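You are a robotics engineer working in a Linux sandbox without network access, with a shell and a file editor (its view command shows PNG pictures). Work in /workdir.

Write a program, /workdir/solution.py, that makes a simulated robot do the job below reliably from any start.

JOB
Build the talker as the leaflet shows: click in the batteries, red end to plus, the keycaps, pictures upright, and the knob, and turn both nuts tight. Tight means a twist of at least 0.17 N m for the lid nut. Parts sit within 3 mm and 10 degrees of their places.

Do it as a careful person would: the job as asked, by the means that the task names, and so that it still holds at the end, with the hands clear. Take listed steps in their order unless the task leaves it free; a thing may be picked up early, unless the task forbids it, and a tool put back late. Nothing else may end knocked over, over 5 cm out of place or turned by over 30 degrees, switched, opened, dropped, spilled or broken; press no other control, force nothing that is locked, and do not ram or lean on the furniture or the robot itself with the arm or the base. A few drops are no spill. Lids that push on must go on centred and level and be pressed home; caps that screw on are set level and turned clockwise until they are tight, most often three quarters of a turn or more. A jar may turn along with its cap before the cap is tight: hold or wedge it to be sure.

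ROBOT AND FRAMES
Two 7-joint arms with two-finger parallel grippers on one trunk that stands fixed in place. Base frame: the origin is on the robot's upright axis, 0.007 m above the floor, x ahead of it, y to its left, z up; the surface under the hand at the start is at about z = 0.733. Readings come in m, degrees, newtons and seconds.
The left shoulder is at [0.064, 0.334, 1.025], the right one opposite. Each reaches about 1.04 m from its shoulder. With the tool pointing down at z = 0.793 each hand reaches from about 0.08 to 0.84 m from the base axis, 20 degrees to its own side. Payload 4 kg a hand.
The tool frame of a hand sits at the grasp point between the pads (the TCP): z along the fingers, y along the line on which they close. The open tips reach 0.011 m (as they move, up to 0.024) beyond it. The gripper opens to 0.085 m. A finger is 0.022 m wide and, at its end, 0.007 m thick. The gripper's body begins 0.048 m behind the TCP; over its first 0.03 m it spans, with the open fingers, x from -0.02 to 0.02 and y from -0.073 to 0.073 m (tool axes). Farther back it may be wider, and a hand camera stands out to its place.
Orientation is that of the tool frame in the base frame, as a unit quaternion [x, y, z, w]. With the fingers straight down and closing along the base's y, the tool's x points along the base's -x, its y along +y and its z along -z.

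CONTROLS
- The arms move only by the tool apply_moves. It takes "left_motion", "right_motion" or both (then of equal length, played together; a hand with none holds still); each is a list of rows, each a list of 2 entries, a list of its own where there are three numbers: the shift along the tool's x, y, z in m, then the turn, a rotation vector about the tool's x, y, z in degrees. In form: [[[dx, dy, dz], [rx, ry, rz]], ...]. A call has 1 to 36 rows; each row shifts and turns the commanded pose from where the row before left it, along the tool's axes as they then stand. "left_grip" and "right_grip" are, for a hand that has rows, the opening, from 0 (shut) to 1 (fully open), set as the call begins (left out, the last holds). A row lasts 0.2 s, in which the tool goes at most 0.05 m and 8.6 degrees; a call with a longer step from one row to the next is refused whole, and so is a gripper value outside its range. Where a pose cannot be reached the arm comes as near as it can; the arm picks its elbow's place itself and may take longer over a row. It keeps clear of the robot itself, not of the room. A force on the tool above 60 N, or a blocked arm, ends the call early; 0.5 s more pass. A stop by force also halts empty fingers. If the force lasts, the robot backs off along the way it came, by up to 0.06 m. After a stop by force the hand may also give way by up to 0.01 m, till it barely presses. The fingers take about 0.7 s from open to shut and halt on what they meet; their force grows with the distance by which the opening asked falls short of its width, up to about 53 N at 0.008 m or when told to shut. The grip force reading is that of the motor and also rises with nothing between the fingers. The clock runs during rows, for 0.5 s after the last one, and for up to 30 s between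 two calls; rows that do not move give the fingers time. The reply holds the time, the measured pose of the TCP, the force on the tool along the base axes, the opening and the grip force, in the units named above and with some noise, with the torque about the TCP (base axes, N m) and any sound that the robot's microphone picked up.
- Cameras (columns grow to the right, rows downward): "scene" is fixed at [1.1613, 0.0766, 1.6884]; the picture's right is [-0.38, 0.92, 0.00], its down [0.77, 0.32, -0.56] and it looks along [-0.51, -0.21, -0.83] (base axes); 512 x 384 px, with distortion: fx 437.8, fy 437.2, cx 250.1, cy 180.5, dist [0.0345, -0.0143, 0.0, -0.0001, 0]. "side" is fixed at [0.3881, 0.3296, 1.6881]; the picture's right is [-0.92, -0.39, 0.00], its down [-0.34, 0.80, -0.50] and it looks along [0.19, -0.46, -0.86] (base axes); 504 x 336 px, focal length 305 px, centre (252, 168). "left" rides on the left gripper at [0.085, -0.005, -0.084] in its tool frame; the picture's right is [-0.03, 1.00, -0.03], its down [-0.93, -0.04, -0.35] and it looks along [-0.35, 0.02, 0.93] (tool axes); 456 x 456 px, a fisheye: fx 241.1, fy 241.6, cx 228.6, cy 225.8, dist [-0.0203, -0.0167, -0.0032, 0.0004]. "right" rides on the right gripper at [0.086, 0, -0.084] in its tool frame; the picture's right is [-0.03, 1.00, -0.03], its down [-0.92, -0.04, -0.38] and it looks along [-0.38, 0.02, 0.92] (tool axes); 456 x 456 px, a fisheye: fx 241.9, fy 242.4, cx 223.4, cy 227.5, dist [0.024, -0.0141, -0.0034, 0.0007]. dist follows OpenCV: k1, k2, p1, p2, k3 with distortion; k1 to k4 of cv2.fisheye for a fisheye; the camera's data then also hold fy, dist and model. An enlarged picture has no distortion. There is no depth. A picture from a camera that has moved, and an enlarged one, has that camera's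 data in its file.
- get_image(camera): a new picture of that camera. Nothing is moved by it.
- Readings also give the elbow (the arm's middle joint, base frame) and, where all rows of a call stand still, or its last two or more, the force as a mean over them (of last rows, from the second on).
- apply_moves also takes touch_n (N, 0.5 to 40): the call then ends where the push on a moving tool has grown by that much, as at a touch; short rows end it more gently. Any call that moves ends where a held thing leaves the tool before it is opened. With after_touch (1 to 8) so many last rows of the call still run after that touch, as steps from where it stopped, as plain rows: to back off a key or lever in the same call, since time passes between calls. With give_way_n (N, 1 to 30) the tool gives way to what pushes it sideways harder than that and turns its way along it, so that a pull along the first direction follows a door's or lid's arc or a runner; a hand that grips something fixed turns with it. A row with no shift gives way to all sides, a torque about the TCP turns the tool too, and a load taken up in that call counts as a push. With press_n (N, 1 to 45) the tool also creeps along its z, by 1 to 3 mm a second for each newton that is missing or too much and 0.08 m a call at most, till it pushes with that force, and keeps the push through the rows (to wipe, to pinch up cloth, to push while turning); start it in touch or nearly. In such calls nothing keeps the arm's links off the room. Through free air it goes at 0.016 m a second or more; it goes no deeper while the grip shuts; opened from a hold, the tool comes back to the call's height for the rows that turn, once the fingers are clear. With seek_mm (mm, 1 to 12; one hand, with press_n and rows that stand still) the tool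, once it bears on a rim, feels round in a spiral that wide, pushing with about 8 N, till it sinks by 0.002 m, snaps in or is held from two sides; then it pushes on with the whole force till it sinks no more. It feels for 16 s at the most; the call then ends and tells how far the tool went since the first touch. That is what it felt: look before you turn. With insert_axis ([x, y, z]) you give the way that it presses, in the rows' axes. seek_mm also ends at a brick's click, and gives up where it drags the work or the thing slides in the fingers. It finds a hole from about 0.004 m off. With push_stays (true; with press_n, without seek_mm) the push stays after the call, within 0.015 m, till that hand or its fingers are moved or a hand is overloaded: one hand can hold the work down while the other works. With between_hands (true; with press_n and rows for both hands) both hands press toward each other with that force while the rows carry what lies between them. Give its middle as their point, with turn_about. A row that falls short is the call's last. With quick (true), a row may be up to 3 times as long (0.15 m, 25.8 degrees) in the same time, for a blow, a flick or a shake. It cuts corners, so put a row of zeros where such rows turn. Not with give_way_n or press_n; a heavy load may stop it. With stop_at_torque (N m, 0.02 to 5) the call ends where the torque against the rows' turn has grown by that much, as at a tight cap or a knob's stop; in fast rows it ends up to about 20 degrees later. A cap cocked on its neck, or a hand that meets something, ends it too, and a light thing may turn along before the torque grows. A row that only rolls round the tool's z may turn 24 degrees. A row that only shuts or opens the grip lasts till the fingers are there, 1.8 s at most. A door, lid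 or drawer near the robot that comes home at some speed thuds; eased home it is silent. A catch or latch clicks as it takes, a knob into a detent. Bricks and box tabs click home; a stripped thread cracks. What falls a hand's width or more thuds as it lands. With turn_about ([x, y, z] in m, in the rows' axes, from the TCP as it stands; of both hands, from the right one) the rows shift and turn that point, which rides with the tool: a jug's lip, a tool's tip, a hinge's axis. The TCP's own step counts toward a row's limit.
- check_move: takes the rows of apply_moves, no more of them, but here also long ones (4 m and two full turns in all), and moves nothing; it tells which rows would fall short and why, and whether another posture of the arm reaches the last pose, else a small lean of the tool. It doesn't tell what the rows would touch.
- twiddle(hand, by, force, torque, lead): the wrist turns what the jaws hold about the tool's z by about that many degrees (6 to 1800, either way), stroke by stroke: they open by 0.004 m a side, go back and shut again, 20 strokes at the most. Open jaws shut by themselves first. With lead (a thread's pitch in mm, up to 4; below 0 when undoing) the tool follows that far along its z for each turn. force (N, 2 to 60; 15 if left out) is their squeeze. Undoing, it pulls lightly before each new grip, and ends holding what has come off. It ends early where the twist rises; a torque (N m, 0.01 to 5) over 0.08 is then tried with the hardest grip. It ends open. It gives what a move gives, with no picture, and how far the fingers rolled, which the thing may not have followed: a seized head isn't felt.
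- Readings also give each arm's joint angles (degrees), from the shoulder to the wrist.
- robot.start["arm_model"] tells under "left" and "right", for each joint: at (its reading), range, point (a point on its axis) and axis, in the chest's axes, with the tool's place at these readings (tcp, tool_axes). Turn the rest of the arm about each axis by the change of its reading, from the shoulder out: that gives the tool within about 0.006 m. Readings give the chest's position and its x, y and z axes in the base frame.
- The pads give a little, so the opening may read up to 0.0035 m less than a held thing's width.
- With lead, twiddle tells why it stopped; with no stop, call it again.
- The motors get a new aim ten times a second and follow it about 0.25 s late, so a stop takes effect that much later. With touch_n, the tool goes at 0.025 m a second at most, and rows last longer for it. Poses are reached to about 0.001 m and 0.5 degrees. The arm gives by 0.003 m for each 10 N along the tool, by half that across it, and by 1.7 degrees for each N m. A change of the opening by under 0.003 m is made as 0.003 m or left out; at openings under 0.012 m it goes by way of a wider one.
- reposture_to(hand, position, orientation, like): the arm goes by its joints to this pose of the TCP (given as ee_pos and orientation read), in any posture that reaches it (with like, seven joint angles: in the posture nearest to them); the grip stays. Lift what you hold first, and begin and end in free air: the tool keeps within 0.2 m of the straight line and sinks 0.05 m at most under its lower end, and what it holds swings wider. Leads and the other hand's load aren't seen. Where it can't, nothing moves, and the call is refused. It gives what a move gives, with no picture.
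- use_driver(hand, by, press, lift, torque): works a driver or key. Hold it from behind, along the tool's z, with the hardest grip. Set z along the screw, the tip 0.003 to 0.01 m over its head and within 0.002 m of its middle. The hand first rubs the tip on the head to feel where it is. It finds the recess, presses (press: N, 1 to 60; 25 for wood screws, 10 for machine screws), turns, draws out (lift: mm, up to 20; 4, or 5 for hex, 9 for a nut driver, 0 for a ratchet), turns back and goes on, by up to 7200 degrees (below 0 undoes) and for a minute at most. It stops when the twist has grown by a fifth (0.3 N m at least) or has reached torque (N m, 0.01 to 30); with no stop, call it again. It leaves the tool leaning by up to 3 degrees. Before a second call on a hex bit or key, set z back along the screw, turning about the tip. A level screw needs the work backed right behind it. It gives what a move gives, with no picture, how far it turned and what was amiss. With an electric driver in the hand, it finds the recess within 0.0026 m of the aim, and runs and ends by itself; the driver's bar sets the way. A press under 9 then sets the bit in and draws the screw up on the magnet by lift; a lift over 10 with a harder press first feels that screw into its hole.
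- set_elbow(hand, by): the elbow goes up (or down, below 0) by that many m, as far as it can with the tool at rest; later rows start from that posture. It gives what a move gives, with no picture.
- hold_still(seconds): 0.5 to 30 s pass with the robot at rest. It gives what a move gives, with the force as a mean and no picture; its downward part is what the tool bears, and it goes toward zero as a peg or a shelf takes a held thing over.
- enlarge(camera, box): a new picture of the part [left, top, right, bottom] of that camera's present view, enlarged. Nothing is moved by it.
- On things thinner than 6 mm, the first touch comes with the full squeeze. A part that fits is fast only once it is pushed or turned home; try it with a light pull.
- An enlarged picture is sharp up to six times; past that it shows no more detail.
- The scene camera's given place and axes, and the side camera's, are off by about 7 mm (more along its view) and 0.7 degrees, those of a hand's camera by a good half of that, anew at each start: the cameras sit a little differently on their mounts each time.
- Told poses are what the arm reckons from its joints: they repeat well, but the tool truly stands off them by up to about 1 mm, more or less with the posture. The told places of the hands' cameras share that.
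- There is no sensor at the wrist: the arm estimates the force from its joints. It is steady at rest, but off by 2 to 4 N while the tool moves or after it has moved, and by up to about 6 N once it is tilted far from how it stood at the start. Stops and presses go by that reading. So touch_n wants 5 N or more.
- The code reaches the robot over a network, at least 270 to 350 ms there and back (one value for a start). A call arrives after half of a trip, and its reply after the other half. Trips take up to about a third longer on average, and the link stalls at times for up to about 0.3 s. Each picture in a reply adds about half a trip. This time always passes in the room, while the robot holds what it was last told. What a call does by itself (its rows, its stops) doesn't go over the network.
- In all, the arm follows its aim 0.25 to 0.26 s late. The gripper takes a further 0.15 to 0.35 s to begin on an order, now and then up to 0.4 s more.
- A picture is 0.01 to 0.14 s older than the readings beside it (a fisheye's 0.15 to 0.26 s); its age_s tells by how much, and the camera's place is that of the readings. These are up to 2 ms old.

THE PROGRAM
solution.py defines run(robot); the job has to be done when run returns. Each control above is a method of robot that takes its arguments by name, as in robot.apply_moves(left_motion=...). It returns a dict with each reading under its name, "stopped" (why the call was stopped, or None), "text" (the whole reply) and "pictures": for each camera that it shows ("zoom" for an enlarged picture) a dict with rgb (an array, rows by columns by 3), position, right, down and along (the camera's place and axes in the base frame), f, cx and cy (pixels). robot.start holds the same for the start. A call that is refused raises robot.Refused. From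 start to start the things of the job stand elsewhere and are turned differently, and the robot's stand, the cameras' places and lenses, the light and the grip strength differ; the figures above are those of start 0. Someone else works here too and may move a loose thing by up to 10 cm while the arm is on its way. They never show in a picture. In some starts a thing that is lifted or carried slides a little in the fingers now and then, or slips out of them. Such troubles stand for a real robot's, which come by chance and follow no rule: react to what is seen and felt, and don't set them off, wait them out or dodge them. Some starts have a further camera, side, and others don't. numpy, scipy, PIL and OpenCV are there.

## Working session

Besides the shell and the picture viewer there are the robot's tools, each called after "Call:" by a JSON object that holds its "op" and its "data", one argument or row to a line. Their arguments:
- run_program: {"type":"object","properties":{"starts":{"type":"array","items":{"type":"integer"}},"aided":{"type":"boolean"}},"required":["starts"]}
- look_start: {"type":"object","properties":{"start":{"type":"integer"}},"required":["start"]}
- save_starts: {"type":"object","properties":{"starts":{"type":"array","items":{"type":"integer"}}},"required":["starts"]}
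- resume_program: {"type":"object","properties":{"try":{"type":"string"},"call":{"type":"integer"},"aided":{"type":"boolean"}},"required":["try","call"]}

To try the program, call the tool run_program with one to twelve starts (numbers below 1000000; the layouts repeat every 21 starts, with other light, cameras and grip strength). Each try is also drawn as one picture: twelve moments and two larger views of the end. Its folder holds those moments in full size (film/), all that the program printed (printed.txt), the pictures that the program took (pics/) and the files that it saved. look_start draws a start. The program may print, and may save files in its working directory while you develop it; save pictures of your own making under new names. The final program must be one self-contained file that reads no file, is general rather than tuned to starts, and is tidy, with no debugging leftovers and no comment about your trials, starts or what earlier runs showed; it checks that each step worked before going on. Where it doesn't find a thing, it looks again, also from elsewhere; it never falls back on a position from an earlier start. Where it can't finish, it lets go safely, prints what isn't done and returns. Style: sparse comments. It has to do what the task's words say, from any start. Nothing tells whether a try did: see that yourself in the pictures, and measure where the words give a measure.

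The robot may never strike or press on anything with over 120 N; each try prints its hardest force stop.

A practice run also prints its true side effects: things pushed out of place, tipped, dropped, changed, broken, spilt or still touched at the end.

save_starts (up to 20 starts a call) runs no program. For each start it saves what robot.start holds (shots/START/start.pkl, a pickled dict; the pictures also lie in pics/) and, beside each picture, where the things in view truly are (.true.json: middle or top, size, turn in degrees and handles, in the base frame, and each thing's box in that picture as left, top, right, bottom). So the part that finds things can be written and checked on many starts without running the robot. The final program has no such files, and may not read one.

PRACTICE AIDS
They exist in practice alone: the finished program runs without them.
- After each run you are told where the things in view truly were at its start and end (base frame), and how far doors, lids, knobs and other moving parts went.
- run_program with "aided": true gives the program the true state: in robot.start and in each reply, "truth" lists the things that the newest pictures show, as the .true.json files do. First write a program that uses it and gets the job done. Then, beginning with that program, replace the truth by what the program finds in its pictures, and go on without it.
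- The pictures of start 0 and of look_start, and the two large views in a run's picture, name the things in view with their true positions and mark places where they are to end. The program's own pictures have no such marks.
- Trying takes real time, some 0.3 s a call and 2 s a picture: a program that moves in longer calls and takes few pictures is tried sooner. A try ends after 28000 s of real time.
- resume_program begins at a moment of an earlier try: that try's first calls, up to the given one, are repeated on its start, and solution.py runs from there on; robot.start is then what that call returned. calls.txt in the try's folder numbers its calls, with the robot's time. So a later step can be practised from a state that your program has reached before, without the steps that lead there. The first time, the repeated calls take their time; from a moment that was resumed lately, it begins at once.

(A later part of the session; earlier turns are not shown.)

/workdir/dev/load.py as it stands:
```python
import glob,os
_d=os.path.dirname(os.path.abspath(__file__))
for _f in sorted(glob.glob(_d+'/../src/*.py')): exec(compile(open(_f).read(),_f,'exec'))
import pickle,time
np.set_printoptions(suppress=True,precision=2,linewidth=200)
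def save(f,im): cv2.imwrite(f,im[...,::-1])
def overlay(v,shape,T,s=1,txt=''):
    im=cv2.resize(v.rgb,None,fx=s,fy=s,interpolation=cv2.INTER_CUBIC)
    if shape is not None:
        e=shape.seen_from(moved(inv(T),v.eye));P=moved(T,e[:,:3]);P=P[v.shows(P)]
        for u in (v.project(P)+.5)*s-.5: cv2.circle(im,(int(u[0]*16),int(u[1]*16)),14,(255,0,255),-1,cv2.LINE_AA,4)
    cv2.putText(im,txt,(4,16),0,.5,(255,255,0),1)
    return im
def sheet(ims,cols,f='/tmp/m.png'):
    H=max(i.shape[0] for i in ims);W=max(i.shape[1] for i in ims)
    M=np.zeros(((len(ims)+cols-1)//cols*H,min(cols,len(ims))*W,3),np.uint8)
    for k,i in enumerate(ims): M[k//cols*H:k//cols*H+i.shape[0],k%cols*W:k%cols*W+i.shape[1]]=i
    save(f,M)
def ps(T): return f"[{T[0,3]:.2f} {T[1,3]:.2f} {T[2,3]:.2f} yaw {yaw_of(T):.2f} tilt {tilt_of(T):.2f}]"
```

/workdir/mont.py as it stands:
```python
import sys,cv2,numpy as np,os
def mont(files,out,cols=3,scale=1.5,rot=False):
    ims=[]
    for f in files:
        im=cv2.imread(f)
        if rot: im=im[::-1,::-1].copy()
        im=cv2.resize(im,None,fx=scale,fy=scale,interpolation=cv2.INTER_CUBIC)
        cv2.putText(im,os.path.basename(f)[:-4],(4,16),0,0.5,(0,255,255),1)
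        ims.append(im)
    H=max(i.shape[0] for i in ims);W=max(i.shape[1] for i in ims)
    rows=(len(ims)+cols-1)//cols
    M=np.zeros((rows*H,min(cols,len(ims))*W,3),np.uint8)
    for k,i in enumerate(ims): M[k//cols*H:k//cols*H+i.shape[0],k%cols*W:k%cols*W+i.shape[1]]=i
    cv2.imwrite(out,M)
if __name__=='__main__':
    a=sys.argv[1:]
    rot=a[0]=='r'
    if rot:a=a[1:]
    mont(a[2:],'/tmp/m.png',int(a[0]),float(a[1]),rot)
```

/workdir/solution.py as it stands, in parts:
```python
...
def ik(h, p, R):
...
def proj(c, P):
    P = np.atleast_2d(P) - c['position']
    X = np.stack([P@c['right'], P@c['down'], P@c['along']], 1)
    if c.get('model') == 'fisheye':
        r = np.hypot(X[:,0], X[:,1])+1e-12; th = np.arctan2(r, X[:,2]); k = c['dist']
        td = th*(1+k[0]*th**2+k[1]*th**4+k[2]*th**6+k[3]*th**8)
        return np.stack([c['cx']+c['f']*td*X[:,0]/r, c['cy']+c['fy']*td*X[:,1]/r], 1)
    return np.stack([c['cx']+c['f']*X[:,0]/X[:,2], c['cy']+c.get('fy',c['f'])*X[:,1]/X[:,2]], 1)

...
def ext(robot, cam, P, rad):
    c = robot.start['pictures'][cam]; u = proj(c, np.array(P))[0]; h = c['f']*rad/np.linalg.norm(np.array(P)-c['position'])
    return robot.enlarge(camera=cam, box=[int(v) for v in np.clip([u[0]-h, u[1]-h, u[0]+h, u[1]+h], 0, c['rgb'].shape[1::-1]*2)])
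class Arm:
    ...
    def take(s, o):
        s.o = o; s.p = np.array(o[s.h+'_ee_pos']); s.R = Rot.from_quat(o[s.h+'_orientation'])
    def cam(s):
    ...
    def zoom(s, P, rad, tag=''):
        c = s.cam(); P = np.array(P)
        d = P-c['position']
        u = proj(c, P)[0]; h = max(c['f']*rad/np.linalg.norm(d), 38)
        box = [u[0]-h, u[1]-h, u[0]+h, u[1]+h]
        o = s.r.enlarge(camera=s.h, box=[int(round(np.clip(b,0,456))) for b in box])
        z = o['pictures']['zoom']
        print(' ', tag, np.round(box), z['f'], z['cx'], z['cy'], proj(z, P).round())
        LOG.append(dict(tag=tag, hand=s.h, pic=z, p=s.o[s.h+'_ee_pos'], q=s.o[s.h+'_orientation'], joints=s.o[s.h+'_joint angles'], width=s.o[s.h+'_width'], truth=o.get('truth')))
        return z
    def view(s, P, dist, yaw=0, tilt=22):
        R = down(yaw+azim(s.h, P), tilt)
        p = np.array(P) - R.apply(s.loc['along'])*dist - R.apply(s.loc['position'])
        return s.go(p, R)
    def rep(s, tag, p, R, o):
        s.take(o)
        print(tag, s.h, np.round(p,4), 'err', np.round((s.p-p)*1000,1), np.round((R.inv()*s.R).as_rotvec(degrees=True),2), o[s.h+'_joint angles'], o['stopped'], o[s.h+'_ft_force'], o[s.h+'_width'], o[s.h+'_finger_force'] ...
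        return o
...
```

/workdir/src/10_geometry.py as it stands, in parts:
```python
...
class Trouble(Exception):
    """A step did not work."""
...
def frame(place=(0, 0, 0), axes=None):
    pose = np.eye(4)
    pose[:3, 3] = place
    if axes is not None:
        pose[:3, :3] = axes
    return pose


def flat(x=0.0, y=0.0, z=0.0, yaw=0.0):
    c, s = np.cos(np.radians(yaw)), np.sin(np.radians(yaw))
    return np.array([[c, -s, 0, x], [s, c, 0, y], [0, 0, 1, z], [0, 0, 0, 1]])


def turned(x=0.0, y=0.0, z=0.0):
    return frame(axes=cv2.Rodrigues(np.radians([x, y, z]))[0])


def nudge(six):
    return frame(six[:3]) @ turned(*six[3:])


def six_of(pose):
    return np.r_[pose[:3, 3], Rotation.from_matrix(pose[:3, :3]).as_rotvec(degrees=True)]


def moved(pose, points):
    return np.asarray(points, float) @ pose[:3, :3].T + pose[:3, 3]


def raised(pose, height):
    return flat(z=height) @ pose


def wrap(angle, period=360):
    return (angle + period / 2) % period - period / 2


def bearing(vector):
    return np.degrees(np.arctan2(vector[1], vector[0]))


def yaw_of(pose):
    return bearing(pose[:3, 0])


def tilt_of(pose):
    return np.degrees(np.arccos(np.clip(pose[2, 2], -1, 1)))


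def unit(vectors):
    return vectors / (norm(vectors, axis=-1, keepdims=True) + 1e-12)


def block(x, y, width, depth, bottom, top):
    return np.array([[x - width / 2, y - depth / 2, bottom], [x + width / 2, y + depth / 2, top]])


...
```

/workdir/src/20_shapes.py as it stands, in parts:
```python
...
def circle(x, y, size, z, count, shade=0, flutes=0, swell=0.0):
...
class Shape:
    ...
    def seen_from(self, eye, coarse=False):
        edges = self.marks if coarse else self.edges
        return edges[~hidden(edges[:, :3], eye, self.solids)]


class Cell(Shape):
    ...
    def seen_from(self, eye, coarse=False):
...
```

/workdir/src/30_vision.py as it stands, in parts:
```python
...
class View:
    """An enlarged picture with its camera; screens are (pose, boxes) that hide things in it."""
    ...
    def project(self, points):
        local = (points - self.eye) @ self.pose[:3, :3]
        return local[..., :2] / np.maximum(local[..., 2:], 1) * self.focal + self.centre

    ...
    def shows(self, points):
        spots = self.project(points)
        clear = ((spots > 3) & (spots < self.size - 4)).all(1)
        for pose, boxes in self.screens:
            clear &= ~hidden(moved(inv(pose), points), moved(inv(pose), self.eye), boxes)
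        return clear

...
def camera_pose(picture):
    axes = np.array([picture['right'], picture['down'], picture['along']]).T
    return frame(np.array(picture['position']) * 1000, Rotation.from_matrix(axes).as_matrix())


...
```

View /tmp/m.png

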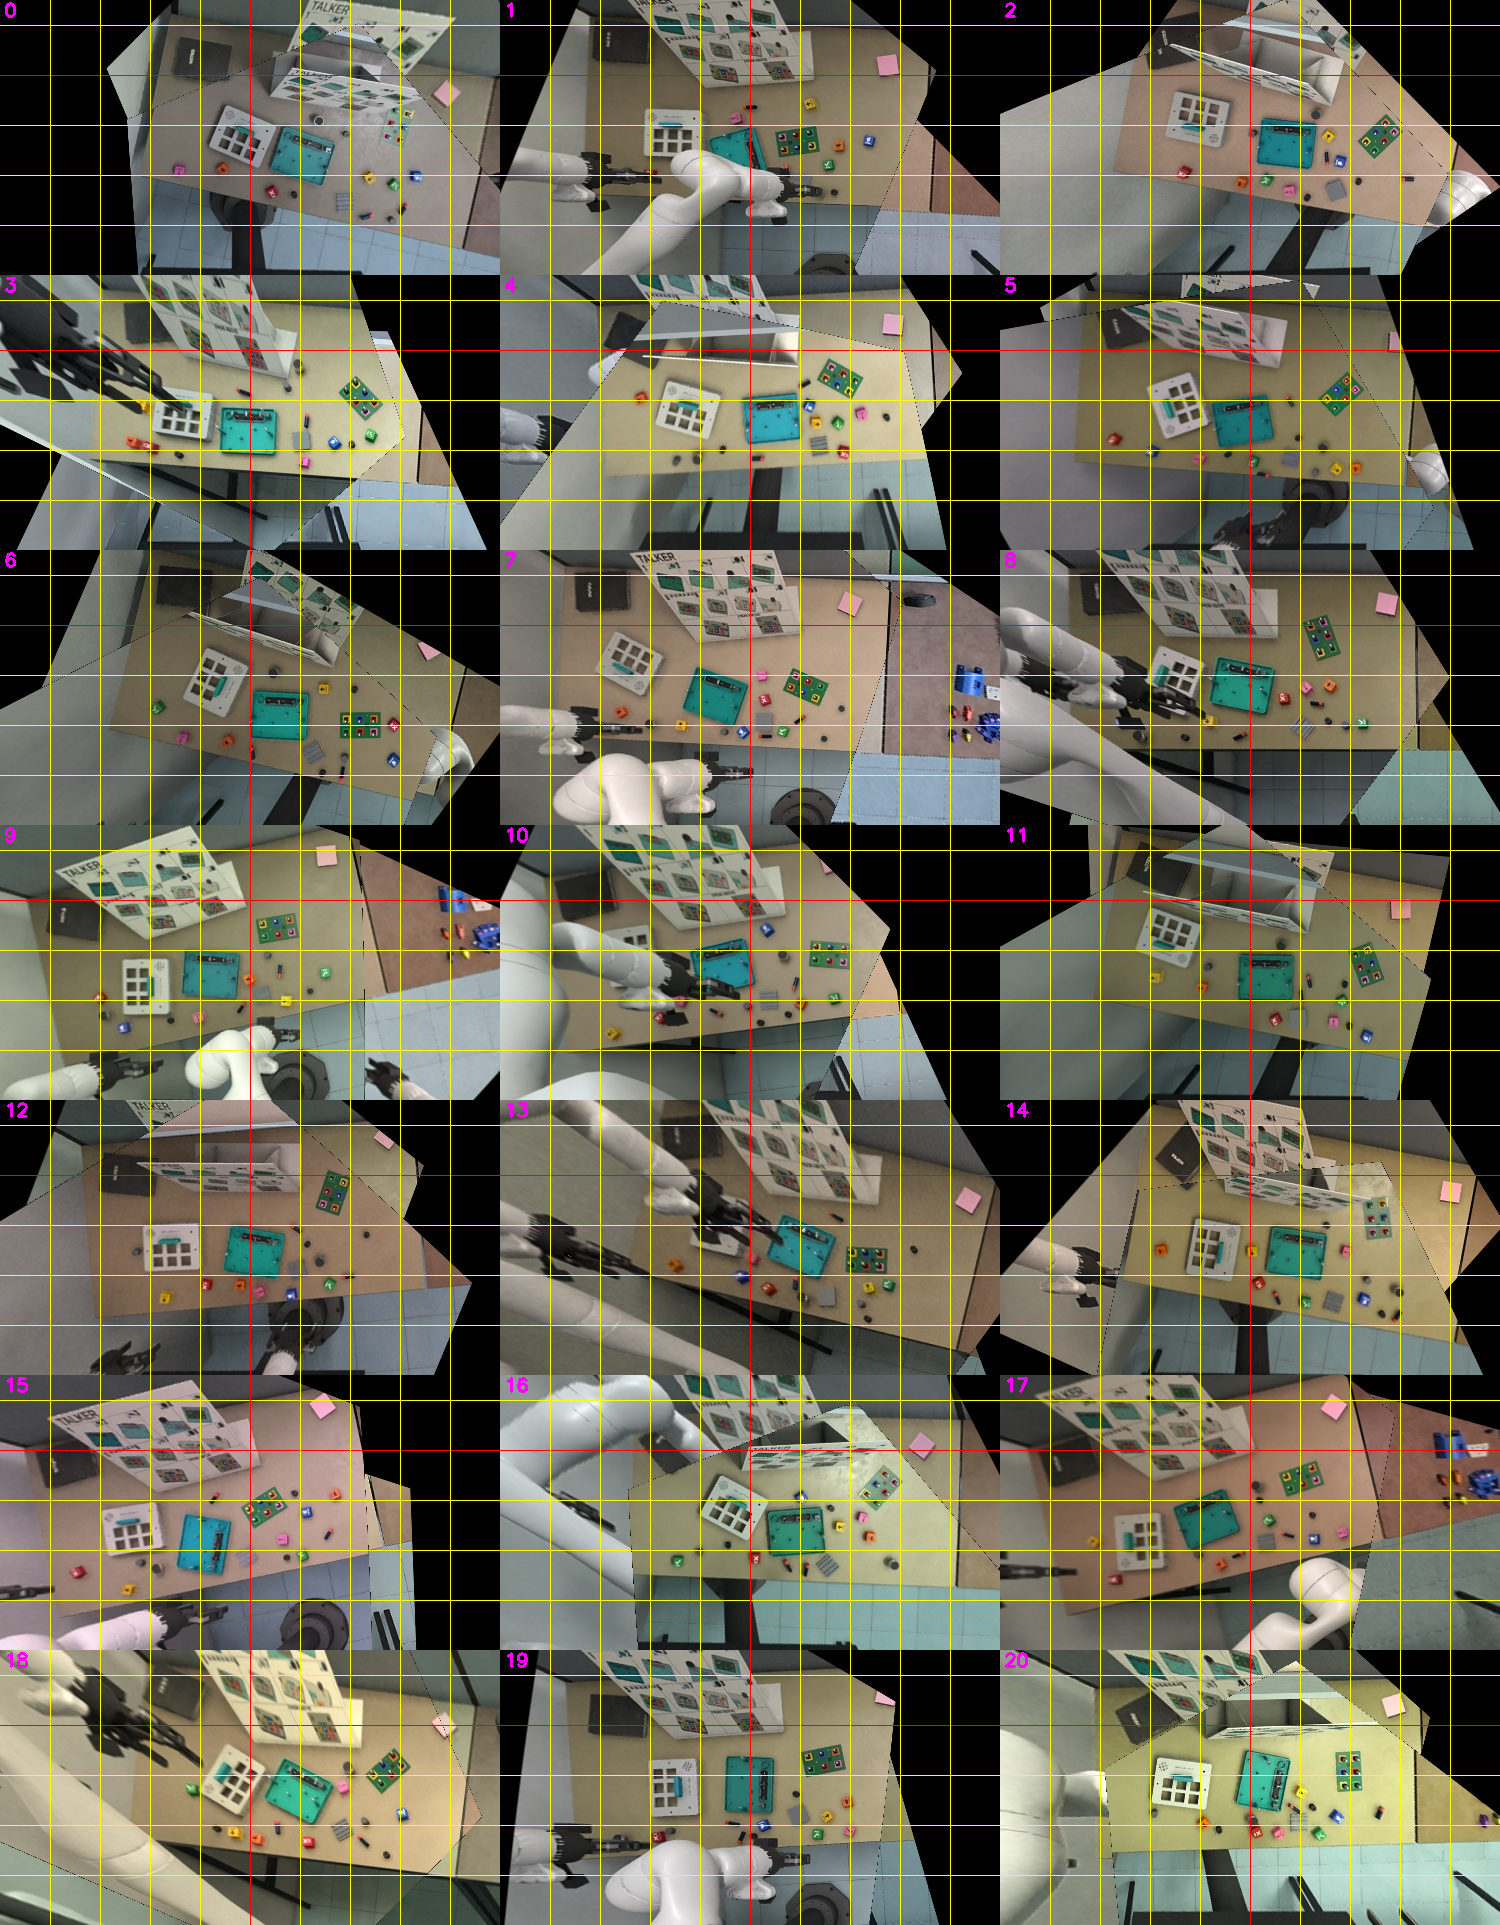

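```bash
cd /workdir && cat > src/40_arm.py <<'E'
# ---------------------------------------------------------------- the arms

UPPER_ARM, FOREARM, HAND = 420.8, 314.4, 309.5
OPEN = 85.0
STILL = [[0, 0, 0], [0, 0, 0]]


def tool(place, spin, tilt=0.0):
    """Fingers down and camera toward spin, then the fingers tilted toward the camera's side."""
    return flat(*place, spin) @ FLIP @ turned(y=tilt)


def lean_and_spin(pose):
    lean = unit(np.cross(pose[:3, 2], UP)) * (180 - tilt_of(pose))
    return lean, yaw_of(turned(*-lean) @ pose)


def tip_depth(width):
    return np.sqrt(57.5 ** 2 - (width / 2 - 5.5) ** 2) - 33


def finger_boxes(width):
    half, tip = width / 2, tip_depth(width)
    boxes = [block(0, 0, 40, width + 62, -80, tip - 52)]
    for side in (-1, 1):
        boxes += [block(0, side * (half + 3.5), 22, 7, tip - 7, tip),
                  block(0, side * (half + 7), 22, 14, tip - 39, tip - 7),
                  block(0, side * (half + 16), 30, 32, tip - 52, tip - 37)]
    return boxes


def fisheye_spots(picture, camera, points):
    local = moved(inv(camera), points)
    off = np.hypot(local[..., 0], local[..., 1]) + 1e-9
    angle = np.arctan2(off, local[..., 2])
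    bent = angle * np.polyval([*picture['dist'][::-1], 1], angle ** 2)
    return (local[..., :2] * (bent / off)[..., None] * (picture['f'], picture['fy'])
            + (picture['cx'], picture['cy']))


class Arm:
    def __init__(self, robot, side):
        self.robot, self.side = robot, side
        self.sign = 1 if side == 'right' else -1
        self.shoulder = 1000 * np.array(robot.start['chest position']) + (60, -330 * self.sign, 0)
        self.read(robot.start)
        self.aim = self.pose
        self.lens = robot.get_image(camera=side)['pictures'][side]
        self.mount = inv(self.pose) @ camera_pose(self.lens)
        self.mount_error = np.eye(4)
        self.load = []

    def read(self, reply):
        def reading(name):
            return np.array(reply[f'{self.side}_{name}'])

        self.pose = frame(1000 * reading('ee_pos'), Rotation.from_quat(reading('orientation')).as_matrix())
        self.width = 1000 * float(reading('width'))
        self.force, self.torque = reading('ft_force'), reading('wrist_torque')
        self.joints = reading('joint angles')
        return reply

    def heading(self, point):
        return bearing(point[:2] - self.shoulder[:2])

    def posture(self, pose, stretch=720):
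        """The joint angles for a pose with the elbow straight up, or None if out of reach."""
        wrist = pose[:3, 3] - HAND * pose[:3, 2] - self.shoulder
        if not 330 < norm(wrist) < stretch or wrist[0] < 150:
            return None
        elbow = np.arccos((wrist @ wrist - UPPER_ARM ** 2 - FOREARM ** 2) / (2 * UPPER_ARM * FOREARM))
        lift = (np.arctan2(norm(wrist[:2]), wrist[2])
                - np.arctan2(FOREARM * np.sin(elbow), UPPER_ARM + FOREARM * np.cos(elbow)))
        swing, lift, elbow = bearing(wrist), np.degrees(lift), np.degrees(elbow)
        rest = turned(y=-lift - elbow) @ flat(yaw=-swing) @ pose
        twist, bend, roll = bearing(rest[:2, 2]), tilt_of(rest), bearing(rest[2, :2])
        if abs(twist) > 75 or not 12 < bend < 112 or abs(roll) > 160:
            return None
        return np.array([self.sign * swing, lift, 0, elbow, -self.sign * twist, bend, self.sign * roll])

    def reaches(self, *poses):
        return all(self.posture(pose) is not None for pose in poses)

    def reposture(self, pose):
        self.read(self.robot.reposture_to(
            hand=self.side, position=list(pose[:3, 3] / 1000), like=list(self.posture(pose)),
            orientation=list(Rotation.from_matrix(pose[:3, :3]).as_quat())))
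        self.aim = self.pose

    def steps(self, start, end, speed):
        """Poses from start to end, turning the way that keeps the wrist off its stop."""
        ends = []
        for pose in (start, end):
            lean, spin = lean_and_spin(pose)
            heading = self.heading(pose[:3, 3] - HAND * pose[:3, 2])
            ends.append([*pose[:3, 3], *lean, heading + wrap(spin - heading)])
        way = np.subtract(ends[1], ends[0])
        count = int(max(5 * norm(way[:3]) / speed, (norm(way[3:6]) + abs(way[6])) / 8.4)) + 1
        return [frame(step[:3]) @ turned(*step[3:6]) @ flat(yaw=step[6]) @ FLIP
                for step in np.linspace(*ends, count + 1)[1:]]

    def play(self, rows, width=None, **options):
        options[f'{self.side}_motion'] = rows
        if width is not None:
            options[f'{self.side}_grip'] = float(np.clip(width / OPEN, 0, 1))
        reply = self.read(self.robot.apply_moves(**options))
        lag = six_of(inv(self.aim) @ self.pose)
        lost = reply['stopped'] or 'press_n' in options or norm(lag[:3]) > 3 or norm(lag[3:]) > 2
        self.aim = self.pose if lost else self.aim @ nudge(0.25 * lag)
        return reply

    def move(self, *targets, speed=240, rest=1, **options):
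        poses = [self.aim]
        for target in targets:
            poses += self.steps(poses[-1], target, speed)
        poses += [poses[-1]] * rest
        for first in range(0, len(poses) - 1, 36):
            part = poses[first:first + 37]
            rows = [six_of(inv(a) @ b) for a, b in zip(part, part[1:])]
            self.aim = part[-1]
            reply = self.play([[list(row[:3] / 1000), list(row[3:])] for row in rows], **options)
            if reply['stopped']:
                break
        return reply

    def go(self, *targets, **options):
        """A move through free air, which has to arrive."""
        stopped = self.move(*targets, **options)['stopped']
        if stopped or norm(self.pose[:3, 3] - targets[-1][:3, 3]) > 15:
            raise Trouble(f'the {self.side} hand did not arrive: {stopped}')

    def settle(self, target, within=0.5):
        for _ in range(3):
            if norm(self.pose[:2, 3] - target[:2, 3]) < within:
                break
            self.go(target, rest=0)

    def grip(self, width):
        return self.play([STILL], width)

    def screens(self):
        return [(self.pose, finger_boxes(self.width))] + [
            (self.pose @ held, [box]) for held, box in self.load]

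    def look(self, point, radius):
        """An enlarged picture of a ball in space, or None if it is out of view."""
        camera = self.pose @ self.mount @ self.mount_error
        ray = unit(point - camera[:3, 3])
        side = unit(np.cross(ray, camera[:3, 1]))
        rim = point + radius * np.array([side, -side, np.cross(ray, side), np.cross(side, ray)])
        spots = fisheye_spots(self.lens, camera, rim)
        size = self.lens['rgb'].shape[0]
        half = int(np.clip(np.ptp(spots, axis=0).max() / 2, size / 12, size / 3))
        left, top = np.clip(spots.mean(0), half + 20, size - half - 20).astype(int) - half
        box = [int(edge) for edge in (left, top, left + 2 * half, top + 2 * half)]
        picture = self.robot.enlarge(camera=self.side, box=box)['pictures']['zoom']
        return View(picture, self.mount_error, self.screens())

    def viewpoint(self, point, distance, spin, tilt):
        """The tool pose whose camera looks at the point from that distance."""
        pose = tool((0, 0, 0), spin, tilt)
        return frame(point - moved(pose @ self.mount, (0, 0, distance))) @ pose
E
cat > build.py <<'E'
import glob,sys
fs=sorted(glob.glob('/workdir/src/*.py'))+['/workdir/dev/'+f for f in sys.argv[1:]]
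s='\n\n'.join(open(f).read().rstrip()+'\n' for f in fs)
compile(s,'solution.py','exec')
open('/workdir/solution.py','w').write(s);print(len(s.splitlines()),'lines')
E
cat > dev/dbg.py <<'E'
# ---- dev only
import pickle,time,re
np.set_printoptions(suppress=True,precision=2,linewidth=200)
def ps(T): return f"[{T[0,3]:.2f} {T[1,3]:.2f} {T[2,3]:.2f} yaw {yaw_of(T):.2f} tilt {min(tilt_of(T),180-tilt_of(T)):.2f}]"
def log(*a):
    with open('log.txt','a') as f: print(*a,file=f)
def shape_name(sh):
    for k,v in {**globals(),**KEYCAPS}.items():
        if v is sh: return k
    return 'other'
_N=[0];_CALL=[0]
def overlay(v,shape,T,txt):
    im=v.rgb.copy()
    e=shape.seen_from(moved(inv(T),v.eye));P=moved(T,e[:,:3]);P=P[v.shows(P)]
    for u in v.project(P): cv2.circle(im,(int(u[0]*16),int(u[1]*16)),12,(255,0,255),-1,cv2.LINE_AA,4)
    cv2.putText(im,txt,(4,16),0,.5,(255,255,0),1)
    return im
_locate=View.locate
def locate(self,shape,guess,reach,swing,slack=LYING):
    q,T=_locate(self,shape,guess,reach,swing,slack)
    _N[0]+=1;n=shape_name(shape)
    log(f'   fit{_N[0]} {n} q={q:.2f}',ps(T),'d',six_of(inv(guess)@T))
    cv2.imwrite(f'fit{_N[0]:03d}_{n}.jpg',overlay(self,shape,T,f'{_N[0]} {n} {q:.2f}')[...,::-1],[1,92])
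    with open('fits.pkl','ab') as f: pickle.dump(dict(n=_N[0],shape=n,call=self.call,fix=inv(self.told)@self.pose,screens=self.screens,guess=guess,reach=reach,swing=swing,slack=slack,q=q,T=T),f)
    return q,T
View.locate=locate
_vinit=View.__init__
def vinit(self,picture,*a,**k):
    _vinit(self,picture,*a,**k);self.call=picture.get('call')
View.__init__=vinit
TRUTH={}
class Spy:
    def __init__(s,robot):
        s._r=robot;s.start=robot.start;s.Refused=robot.Refused;s.note(robot.start)
    def note(s,o):
        if o.get('truth'):
            for n in {t['name'] for t in o['truth']}: TRUTH[n]=[t for t in o['truth'] if t['name']==n]
    def __getattr__(s,name):
        def f(**k):
            _CALL[0]+=1
            o=getattr(s._r,name)(**k);s.note(o)
            for p in (o.get('pictures') or {}).values(): p['call']=_CALL[0]
            h=k.get('hand') or ('left' if 'left_motion' in k else 'right')
            if h+'_ee_pos' in o:
                T=frame(np.array(o[h+'_ee_pos'])*1e3,Rotation.from_quat(o[h+'_orientation']).as_matrix())
                opt={a:(len(b) if 'motion' in a else np.round(b,3).tolist()) for a,b in k.items() if a not in('hand','like','position','orientation')}
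                ex={a:b for a,b in o.items() if not a.startswith(('left_','right_','chest','left joints','right joints')) and a not in('text','time_s','truth','pictures') and b}
                log(_CALL[0],o['time_s'],name[:5],h[0],*[f'{a.split("_")[-1] if a.startswith(h) else a}={b}' for a,b in opt.items()],ps(T),'F',o[h+'_ft_force'],'M',o[h+'_wrist_torque'],'w',round(o[h+'_width']*1e3,1),o[h+'_finger_force'],'j3,7',o[h+'_joint angles'][2],o[h+'_joint angles'][6],ex or '',[l for l in o['text'].split('\n') if ':' not in l and l.strip()] or '')
            return o
        return f
def true_pose(t,z): return flat(t['centre'][0]*1e3,t['centre'][1]*1e3,z,t['yaw'])
E
cat > dev/x1.py <<'E'
def run(robot):
    robot=Spy(robot)
    R=Arm(robot,'right');L=Arm(robot,'left')
    robot.get_image(camera='scene');T0=dict(TRUTH)
    R.mount_error=nudge(np.array(FIXR));L.mount_error=nudge(np.array(FIXL))
    Z=733.3
    L.reposture(tool((350,250,1000),0));R.reposture(tool((500,-400,1000),0))
    case=true_pose(T0['talker case'][0],Z)
    R.go(R.viewpoint(case[:3,3],300,10,22))
    q,case=R.look(case[:3,3],150).locate(CASE,case,10,5)
    for t,slot in zip(T0['battery'],SLOTS):
        b=true_pose(t,Z+7.1)
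        R.go(raised(tool(b[:3,3],0),80),width=50)
        q,b=R.look(b[:3,3],45).locate(CELL,b,10,180)
        goal=case@flat(*slot,17.45)
        G=min([tool((0,0,24.5-4),s) for s in(0,180)],key=lambda g:max(abs(wrap(yaw_of(b@g))),abs(wrap(yaw_of(goal@g)))))
        R.go(raised(b@G,35),width=34)
        q,b=R.look(b[:3,3],35).locate(CELL,b,4,5)
        R.go(b@G,speed=80);R.grip(0)
        held=inv(R.pose)@b
        R.go(raised(b@G,60),raised(goal@G,50))
        q,b2=R.look((R.pose@held)[:3,3],35).locate(CELL,R.pose@held,4,5,LOOSE)
        q,c2=R.look(case[:3,3],150).locate(CASE,case,5,3)
        q,c2=R.look(goal[:3,3],70).locate(CASE,case,5,3)
        R.go(raised(goal@G,16),speed=100);R.settle(raised(goal@G,16));log('goal',ps(goal@G))
        R.look(goal[:3,3],40)
        if slot==SLOTS[0]:
            for h in (10,8,6,4,2,0,-2,-4,-6):
                R.play([[[0,0,0.002 if h<10 else 0.006],[0,0,0]],STILL,STILL]);R.aim=R.aim@flat(z=2)
        else:
            R.go(raised(goal@G,8),speed=40)
            R.play([STILL]*10,press_n=40)
        R.look(goal[:3,3],40)
        R.grip(24)
        R.move(raised(goal@G,50));R.go(raised(goal@G,50),width=60)
        q,b2=R.look(goal[:3,3],40).locate(CELL,goal,4,5,LOOSE)
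        log(TRUTH['battery'])
    # speaker
    s=true_pose(T0['speaker'][0],Z)
    tilt=20
    G=tool((0,0,15),10,tilt)@flat(z=-tip_depth(38)+3);s=flat(*s[:3,3]);goal=flat(*moved(case,(*RING,7)))
    R.go(raised(s@G,50),width=60)
    q,s=R.look(s[:3,3]+15*UP,35).locate(SPEAKER,s,1,0);s=flat(*true_pose(T0['speaker'][0],Z)[:3,3])
    R.go(s@G,speed=80);R.grip(0)
    R.go(raised(s@G,60),raised(goal@G,50))
    R.look((R.pose@inv(G))[:3,3]+10*UP,35)
    R.go(raised(goal@G,10),speed=100);R.settle(raised(goal@G,10));log('goal',ps(goal@G))
    R.move(raised(goal@G,-5),touch_n=6)
    R.play([STILL]*6,press_n=12,insert_axis=list(-R.pose[2,:3]))
    R.grip(48)
    R.move(raised(goal@G,50));R.go(raised(goal@G,50),width=60)
    R.look(goal[:3,3],40).locate(SPEAKER,goal,4,5,LOOSE)
    log(TRUTH['speaker'])
    R.go(R.viewpoint(case[:3,3],300,10,22))
    q,case=R.look(case[:3,3],150).locate(CASE,case,10,5)
E
cd dev && python3 - <<'E'
from load import *
r,l=pickle.load(open('fix.pkl','rb'))
open('fix0.py','w').write(f'FIXR={six_of(r).round(3).tolist()}\nFIXL={six_of(l).round(3).tolist()}\n');print(open('fix0.py').read())
import sys;sys.path.insert(0,'..');import lib0
class A(Arm):
    def __init__(s,side): s.sign=1 if side=='right' else -1;s.shoulder=np.array([60,-330*s.sign,1024.6])
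for h in('left','right'):
  for p,sp,t in(((600,-100,800),50,20),((500,100,800),-120,-10)):
    T=tool(p,sp,t);print(A(h).posture(T),lib0.ik(h,np.array(p)/1e3,Rotation.from_matrix(T[:3,:3])))
E
cd .. && python3 build.py dbg.py fix0.py x1.py
```

```text
FIXR=[1.387, -2.85, 2.381, 0.172, -0.274, -0.142]
FIXL=[-3.196, 2.258, 1.919, 0.65, 0.182, -0.022]

[  47.28   69.      0.     36.6    20.31   77.82 -102.21] [  47.28   69.      0.     36.6    20.31   77.82 -102.21]
[33.8  42.37  0.   94.84 14.35 44.37 75.78] [33.8  42.37  0.   94.84 14.35 44.37 75.78]
[ 17.51  43.59   0.    95.77 -25.05  25.72  53.73] [ 17.51  43.59   0.    95.77 -25.05  25.72  53.73]
[  42.87   49.02    0.     79.5    -4.38   42.   -159.85] [  42.87   49.02    0.     79.5    -4.38   42.   -159.85]
710 lines
```

Call:
{"op": "run_program", "data": {
  "starts": [0],
  "aided": true
}}

```text
start 0: the program ran to its end; ended at 112 s after 68 calls; force stops 0; side effects: none; picture: runs/010_start0/film.png
truly, at the start (base frame, m): talker case middle [0.677, -0.195, 0.755], turned -108.0 degrees; speaker middle [0.821, -0.253, 0.744], turned 25.0 degrees; switch board middle [0.802, -0.57, 0.743], turned 164.0 degrees; talker lid middle [0.757, 0.046, 0.752], turned -113.0 degrees; battery middle [0.472, -0.594, 0.74], turned -32.0 degrees; battery middle [0.44, -0.451, 0.74], turned -73.0 degrees; more keycap middle [0.595, -0.458, 0.741], turned 34.0 degrees; drink keycap middle [0.601, -0.643, 0.741], turned -3.0 degrees; eat keycap middle [0.622, 0.123, 0.741], turned -138.0 degrees; yes keycap middle [0.567, -0.557, 0.741], turned 134.0 degrees; no keycap middle [0.531, -0.074, 0.741], turned -60.0 degrees; help keycap middle [0.613, 0.295, 0.741], turned 82.0 degrees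; lid nut middle [0.521, -0.163, 0.739], turned -37.0 degrees; lid nut middle [0.765, -0.367, 0.739], turned 1.0 degrees; volume knob middle [0.427, -0.547, 0.742], turned -79.0 degrees; battery rest middle [0.49, -0.366, 0.737], turned -86.0 degrees
truly, at the end (base frame, m): talker case middle [0.676, -0.198, 0.755], turned -109.0 degrees; speaker middle [0.756, -0.142, 0.75], turned 22.0 degrees; switch board middle [0.802, -0.57, 0.743], turned 164.0 degrees; talker lid middle [0.757, 0.046, 0.752], turned -113.0 degrees; battery middle [0.74, -0.191, 0.751], turned -108.0 degrees; battery middle [0.722, -0.244, 0.757], turned -109.0 degrees; more keycap middle [0.595, -0.458, 0.741], turned 34.0 degrees; drink keycap middle [0.601, -0.643, 0.741], turned -3.0 degrees; eat keycap middle [0.622, 0.123, 0.741], turned -138.0 degrees; yes keycap middle [0.567, -0.557, 0.741], turned 134.0 degrees; no keycap middle [0.531, -0.074, 0.741], turned -60.0 degrees; help keycap middle [0.613, 0.295, 0.741], turned 82.0 degrees; lid nut middle [0.521, -0.163, 0.739], turned -37.0 degrees; lid nut middle [0.765, -0.367, 0.739], turned 1.0 degrees; volume knob middle [0.427, -0.547, 0.742], turned -79.0 degrees; battery rest middle [0.49, -0.366, 0.737], turned -86.0 degrees
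```

```bash
cd /workdir && cat runs/010_start0/log.txt | cut -c1-260; python3 mont.py 4 0.85 runs/010_start0/fit*.jpg
```

```text
4 10.0 repos l [350.10 250.50 999.90 yaw -0.00 tilt 0.16] F [0.2, 0.3, 0.2] M [0.02, 0.02, 0.0] w 85.2 0.0 j3,7 4.3 -14.6  
5 18.8 repos r [500.10 -399.90 999.90 yaw -0.00 tilt 0.16] F [-1.6, -0.3, -1.4] M [-0.01, -0.25, -0.08] w 85.2 0.0 j3,7 0.7 9.4  
6 21.0 apply r motion=7 [630.80 -197.10 923.80 yaw 10.05 tilt 22.22] F [-1.4, 0.1, -1.2] M [-0.15, -0.31, -0.11] w 85.2 0.1 j3,7 -1.9 -7.0  
   fit1 CASE q=0.92 [676.06 -194.82 732.98 yaw -107.91 tilt 0.01] d [ 0.12 -0.95 -0.32 -0.    0.01  0.09]
8 24.9 apply r motion=11 grip=0.588 [471.70 -594.20 819.90 yaw 0.11 tilt 0.36] F [-0.4, -0.1, -0.9] M [0.0, -0.06, 0.03] w 50.4 0.2 j3,7 -2.3 31.6  
   fit2 CELL q=0.85 [470.57 -593.61 738.74 yaw -31.75 tilt 0.00] d [-1.42 -0.43 -1.66  0.   -0.    0.25]
10 27.5 apply r motion=5 grip=0.4 [470.50 -593.50 794.20 yaw -31.91 tilt 0.23] F [-1.7, -1.0, -1.2] M [0.18, -0.13, -0.04] w 34.5 0.1 j3,7 6.5 6.6  
   fit3 CELL q=0.85 [469.69 -592.22 737.39 yaw -31.87 tilt 0.01] d [-1.48  0.72 -1.35 -0.   -0.   -0.12]
12 29.8 apply r motion=4 [469.80 -592.00 757.90 yaw -31.80 tilt 0.16] F [-1.6, -0.9, -1.2] M [0.11, -0.2, 0.11] w 34.5 0.1 j3,7 5.9 7.1  
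13 31.5 apply r motion=1 grip=0.0 [469.70 -592.00 757.70 yaw -31.80 tilt 0.16] F [-1.8, -1.0, -1.0] M [0.1, -0.21, 0.12] w 14.1 52.8 j3,7 5.9 7.1  
14 35.3 apply r motion=14 [739.70 -186.50 821.70 yaw -107.82 tilt 0.26] F [-0.7, 0.6, -1.8] M [-0.09, -0.07, 0.08] w 13.5 53.2 j3,7 27.8 -111.0  
   fit4 CELL q=0.70 [740.86 -186.22 801.11 yaw -108.58 tilt 0.62] d [-0.88  1.26 -0.27 -0.02  1.01 -0.68]
   fit5 CASE q=0.93 [676.56 -194.33 733.43 yaw -107.93 tilt 0.01] d [-0.62  0.32  0.45 -0.01 -0.   -0.02]
   fit6 CASE q=0.79 [676.45 -194.77 733.62 yaw -107.95 tilt 0.01] d [-0.17  0.36  0.64  0.   -0.   -0.03]
18 38.7 apply r motion=3 [739.70 -187.30 787.10 yaw -107.82 tilt 0.26] F [-1.1, 0.4, -2.6] M [-0.02, -0.13, 0.07] w 13.5 52.4 j3,7 27.3 -110.4  
goal [739.46 -187.26 770.93 yaw -107.91 tilt 0.01]
20 40.6 apply r motion=3 [740.00 -187.50 780.70 yaw -107.82 tilt 0.26] F [-1.7, 0.5, -2.5] M [-0.07, -0.22, -0.08] w 13.5 52.6 j3,7 27.2 -110.3  
21 42.0 apply r motion=3 [739.80 -187.40 778.80 yaw -107.82 tilt 0.26] F [-1.1, 0.3, -2.4] M [-0.05, -0.12, -0.07] w 13.5 52.2 j3,7 27.2 -110.3  
22 43.5 apply r motion=3 [740.20 -187.40 777.30 yaw -107.82 tilt 0.26] F [0.0, 0.4, -1.8] M [0.03, -0.09, 0.04] w 13.5 52.8 j3,7 27.2 -110.2  
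23 45.0 apply r motion=3 [740.10 -187.40 777.30 yaw -107.73 tilt 0.23] F [0.8, 0.8, 0.4] M [-0.04, -0.09, 0.07] w 13.5 52.8 j3,7 27.2 -110.2  
24 46.4 apply r motion=3 [739.30 -188.10 772.50 yaw -107.82 tilt 0.16] F [-0.7, -1.6, -1.6] M [0.08, -0.18, 0.08] w 13.5 52.5 j3,7 27.1 -110.0  
25 47.8 apply r motion=3 [739.20 -187.60 772.50 yaw -107.82 tilt 0.16] F [-2.2, -1.4, 1.6] M [0.01, -0.23, 0.08] w 13.5 52.9 j3,7 27.0 -109.9  
26 49.2 apply r motion=3 [739.30 -187.70 772.20 yaw -107.82 tilt 0.26] F [-2.9, -1.6, 3.7] M [0.03, -0.23, 0.04] w 13.5 52.9 j3,7 27.0 -109.9  
27 50.6 apply r motion=3 [739.50 -187.30 771.70 yaw -107.82 tilt 0.26] F [-3.6, -1.8, 4.8] M [0.05, -0.25, 0.02] w 13.5 52.2 j3,7 27.0 -109.9  
28 52.0 apply r motion=3 [739.50 -187.60 769.40 yaw -107.82 tilt 0.26] F [-3.7, -1.6, 4.4] M [-0.03, -0.18, 0.07] w 13.5 52.8 j3,7 27.0 -109.9  
30 54.6 apply r motion=1 grip=0.282 [739.40 -187.70 767.50 yaw -107.82 tilt 0.11] F [-1.7, 0.4, -1.4] M [-0.04, -0.16, 0.02] w 24.3 0.1 j3,7 26.9 -109.9 {'heard': 'snap'} 
31 56.1 apply r motion=3 [739.90 -187.10 817.80 yaw -107.82 tilt 0.34] F [-1.2, 0.4, -1.4] M [-0.09, -0.25, 0.0] w 24.3 0.1 j3,7 27.3 -111.1  
32 57.4 apply r motion=2 grip=0.706 [738.60 -187.20 821.20 yaw -108.23 tilt 0.23] F [-1.1, -0.1, -2.0] M [-0.05, -0.16, 0.06] w 60.3 0.2 j3,7 27.3 -111.2  
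   fit7 CELL q=0.79 [738.78 -189.66 750.40 yaw -107.95 tilt 1.00] d [ 2.49  0.09 -0.03 -0.01 -1.01 -0.04]
[{'name': 'battery', 'centre': [0.739, -0.19, 0.751], 'size': [0.05, 0.014, 0.014], 'yaw': -108.0, 'tilt': 8, 'foot_top_z': [0.743, 0.759]}, {'name': 'battery', 'centre': [0.44, -0.451, 0.74], 'size': [0.05, 0.014, 0.014], 'yaw': -73.0, 'tilt': 0, 'foot_top_z'
34 61.5 apply r motion=14 grip=0.588 [440.00 -450.40 820.20 yaw -0.12 tilt 0.41] F [-1.7, -0.7, -0.1] M [0.02, -0.14, -0.02] w 50.4 0.0 j3,7 -4.9 14.0  
   fit8 CELL q=0.93 [438.30 -449.96 739.13 yaw -72.86 tilt 0.00] d [-1.49 -1.32 -1.27  0.   -0.    0.14]
36 65.9 apply r motion=14 grip=0.4 [437.80 -449.10 794.00 yaw 107.09 tilt 0.11] F [-1.1, 1.1, -1.3] M [-0.21, -0.22, -0.02] w 34.5 0.0 j3,7 -32.4 92.5  
   fit9 CELL q=0.66 [439.40 -452.36 737.33 yaw -72.67 tilt 0.00] d [ 2.62  0.34 -1.8  -0.    0.01  0.19]
38 68.2 apply r motion=4 [439.20 -451.60 757.50 yaw 106.99 tilt 0.16] F [-1.6, -0.7, -0.4] M [0.09, -0.18, 0.09] w 34.5 0.0 j3,7 -28.0 89.4  
39 69.8 apply r motion=1 grip=0.0 [439.20 -451.60 757.80 yaw 106.99 tilt 0.11] F [-1.7, -0.7, -0.1] M [0.09, -0.18, 0.08] w 14.1 52.5 j3,7 -28.0 89.4  
40 73.0 apply r motion=11 [721.80 -240.20 821.30 yaw 72.43 tilt 0.41] F [-0.9, -0.4, -2.2] M [0.04, -0.14, -0.02] w 14.1 52.8 j3,7 -22.7 55.5  
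   fit10 CELL q=0.54 [720.37 -242.45 799.95 yaw -108.31 tilt 0.64] d [ 1.9  -0.7  -0.86 -0.01 -0.96 -1.08]
   fit11 CASE q=0.85 [674.94 -196.95 733.68 yaw -108.50 tilt 0.03] d [ 2.37 -0.41  0.7  -0.01  0.02 -0.59]
   fit12 CASE q=0.69 [674.93 -196.64 733.65 yaw -108.44 tilt 0.01] d [ 2.08 -0.51  0.67 -0.    0.   -0.53]
44 76.5 apply r motion=3 [721.90 -240.80 787.40 yaw 71.86 tilt 0.32] F [-0.5, 0.3, -1.5] M [-0.11, 0.0, 0.1] w 14.1 52.9 j3,7 -22.0 54.8  
45 77.6 apply r motion=1 [722.00 -240.60 787.20 yaw 71.86 tilt 0.32] F [-0.4, 0.1, -1.5] M [-0.08, -0.01, 0.11] w 14.1 52.7 j3,7 -22.0 54.8  
goal [722.27 -240.45 770.92 yaw 72.09 tilt 0.01]
47 79.5 apply r motion=3 [722.10 -240.30 779.00 yaw 71.93 tilt 0.41] F [-0.6, -0.5, -1.5] M [-0.01, -0.08, 0.08] w 14.1 52.6 j3,7 -21.6 54.3  
48 82.3 apply r press_n=40 motion=10 [723.20 -240.90 773.30 yaw 71.77 tilt 0.87] F [-20.4, -3.9, 40.5] M [0.17, 0.08, -0.18] w 13.5 52.6 j3,7 -21.6 54.3  
50 85.0 apply r motion=1 grip=0.282 [722.70 -241.70 773.10 yaw 71.70 tilt 0.62] F [-1.2, -0.6, -1.4] M [-0.02, -0.21, -0.04] w 24.0 0.2 j3,7 -21.5 54.3  
51 86.2 apply r motion=2 [722.40 -239.90 790.20 yaw 72.50 tilt 0.70] F [-1.5, 0.4, -0.6] M [-0.14, -0.28, -0.06] w 24.0 0.0 j3,7 -21.6 55.5  
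52 88.0 apply r motion=2 grip=0.706 [722.20 -240.30 821.20 yaw 72.02 tilt 0.11] F [-0.1, -0.1, -1.5] M [0.02, -0.14, -0.09] w 60.0 0.0 j3,7 -21.8 55.3  
   fit13 CELL q=0.57 [724.67 -234.71 752.39 yaw -108.67 tilt 2.02] d [-6.2   0.52  1.97  0.02  2.02 -0.76]
[{'name': 'battery', 'centre': [0.74, -0.191, 0.751], 'size': [0.05, 0.014, 0.014], 'yaw': -108.0, 'tilt': 8, 'foot_top_z': [0.743, 0.759]}, {'name': 'battery', 'centre': [0.722, -0.244, 0.757], 'size': [0.05, 0.014, 0.014], 'yaw': -109.0, 'tilt': 71, 'foot_to
54 91.6 apply r motion=11 grip=0.706 [814.20 -254.40 817.40 yaw 10.00 tilt 19.79] F [-1.6, -0.7, -1.3] M [0.03, -0.35, 0.0] w 60.0 0.0 j3,7 -9.7 0.6  
   fit14 SPEAKER q=0.44 [820.39 -253.61 733.53 yaw -0.01 tilt 0.00] d [-0.61 -0.61  0.23  0.   -0.   -0.01]
56 94.0 apply r motion=5 [814.30 -253.90 767.00 yaw 10.00 tilt 19.79] F [-0.7, 0.1, -1.2] M [-0.07, -0.23, 0.01] w 60.0 0.0 j3,7 -9.1 0.4  
57 95.7 apply r motion=1 grip=0.0 [814.40 -253.90 767.40 yaw 10.00 tilt 19.79] F [-0.7, 0.3, -0.8] M [-0.1, -0.2, 0.01] w 37.5 52.7 j3,7 -9.1 0.4  
58 97.9 apply r motion=6 [748.20 -139.10 823.90 yaw 9.98 tilt 20.13] F [-1.0, -0.5, -1.6] M [0.06, -0.27, -0.03] w 37.5 52.7 j3,7 -5.2 -12.4  
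60 100.0 apply r motion=4 [749.00 -139.00 783.30 yaw 9.98 tilt 20.13] F [-1.4, -1.8, -0.8] M [0.16, -0.32, 0.05] w 37.5 52.7 j3,7 -4.6 -12.9  
goal [748.78 -138.86 773.68 yaw 10.00 tilt 20.00]
61 101.4 apply r touch_n=6 motion=2 [749.50 -139.20 780.60 yaw 9.98 tilt 20.13] F [-1.2, -2.6, -0.4] M [0.19, -0.21, 0.12] w 37.5 53.3 j3,7 -4.5 -12.9 {'stopped': "stopped in row 1 (right hand): the force on the tool changed by as much as was asked; the comman
62 103.4 apply r press_n=12 insert_axis=[-0.344, 0.003, 0.939] motion=6 [751.10 -138.60 780.30 yaw 9.96 tilt 20.74] F [-4.8, -3.7, 11.9] M [0.29, -0.15, 0.16] w 37.5 52.6 j3,7 -4.6 -12.8  
63 105.3 apply r motion=1 grip=0.565 [751.10 -138.60 780.40 yaw 9.96 tilt 20.74] F [-1.1, -2.5, -0.7] M [0.2, -0.3, 0.06] w 48.0 0.0 j3,7 -4.6 -12.8  
64 106.7 apply r motion=2 [747.00 -139.20 813.70 yaw 9.85 tilt 19.39] F [-0.4, 0.7, -0.7] M [-0.16, -0.16, -0.06] w 48.0 0.1 j3,7 -4.3 -13.1  
65 108.5 apply r motion=2 grip=0.706 [749.10 -138.60 822.70 yaw 10.18 tilt 19.87] F [0.0, 0.4, -0.8] M [-0.09, -0.06, -0.07] w 60.0 0.1 j3,7 -4.7 -12.4  
   fit15 SPEAKER q=0.48 [756.30 -141.90 741.43 yaw 0.45 tilt 1.80] d [ 0.82 -4.22  1.44  0.58 -1.71  0.46]
[{'name': 'speaker', 'centre': [0.756, -0.142, 0.75], 'size': [0.038, 0.038, 0.021], 'yaw': 22.0, 'tilt': 0, 'foot_top_z': [0.739, 0.76]}]
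67 110.8 apply r motion=5 [629.70 -197.20 922.30 yaw 10.16 tilt 21.99] F [-0.4, -0.5, -2.1] M [0.04, -0.23, 0.02] w 60.0 0.0 j3,7 -6.5 -10.5  
   fit16 CASE q=0.79 [675.10 -197.77 732.63 yaw -108.65 tilt 0.01] d [ 3.1  -0.   -0.35 -0.    0.   -0.74]
```

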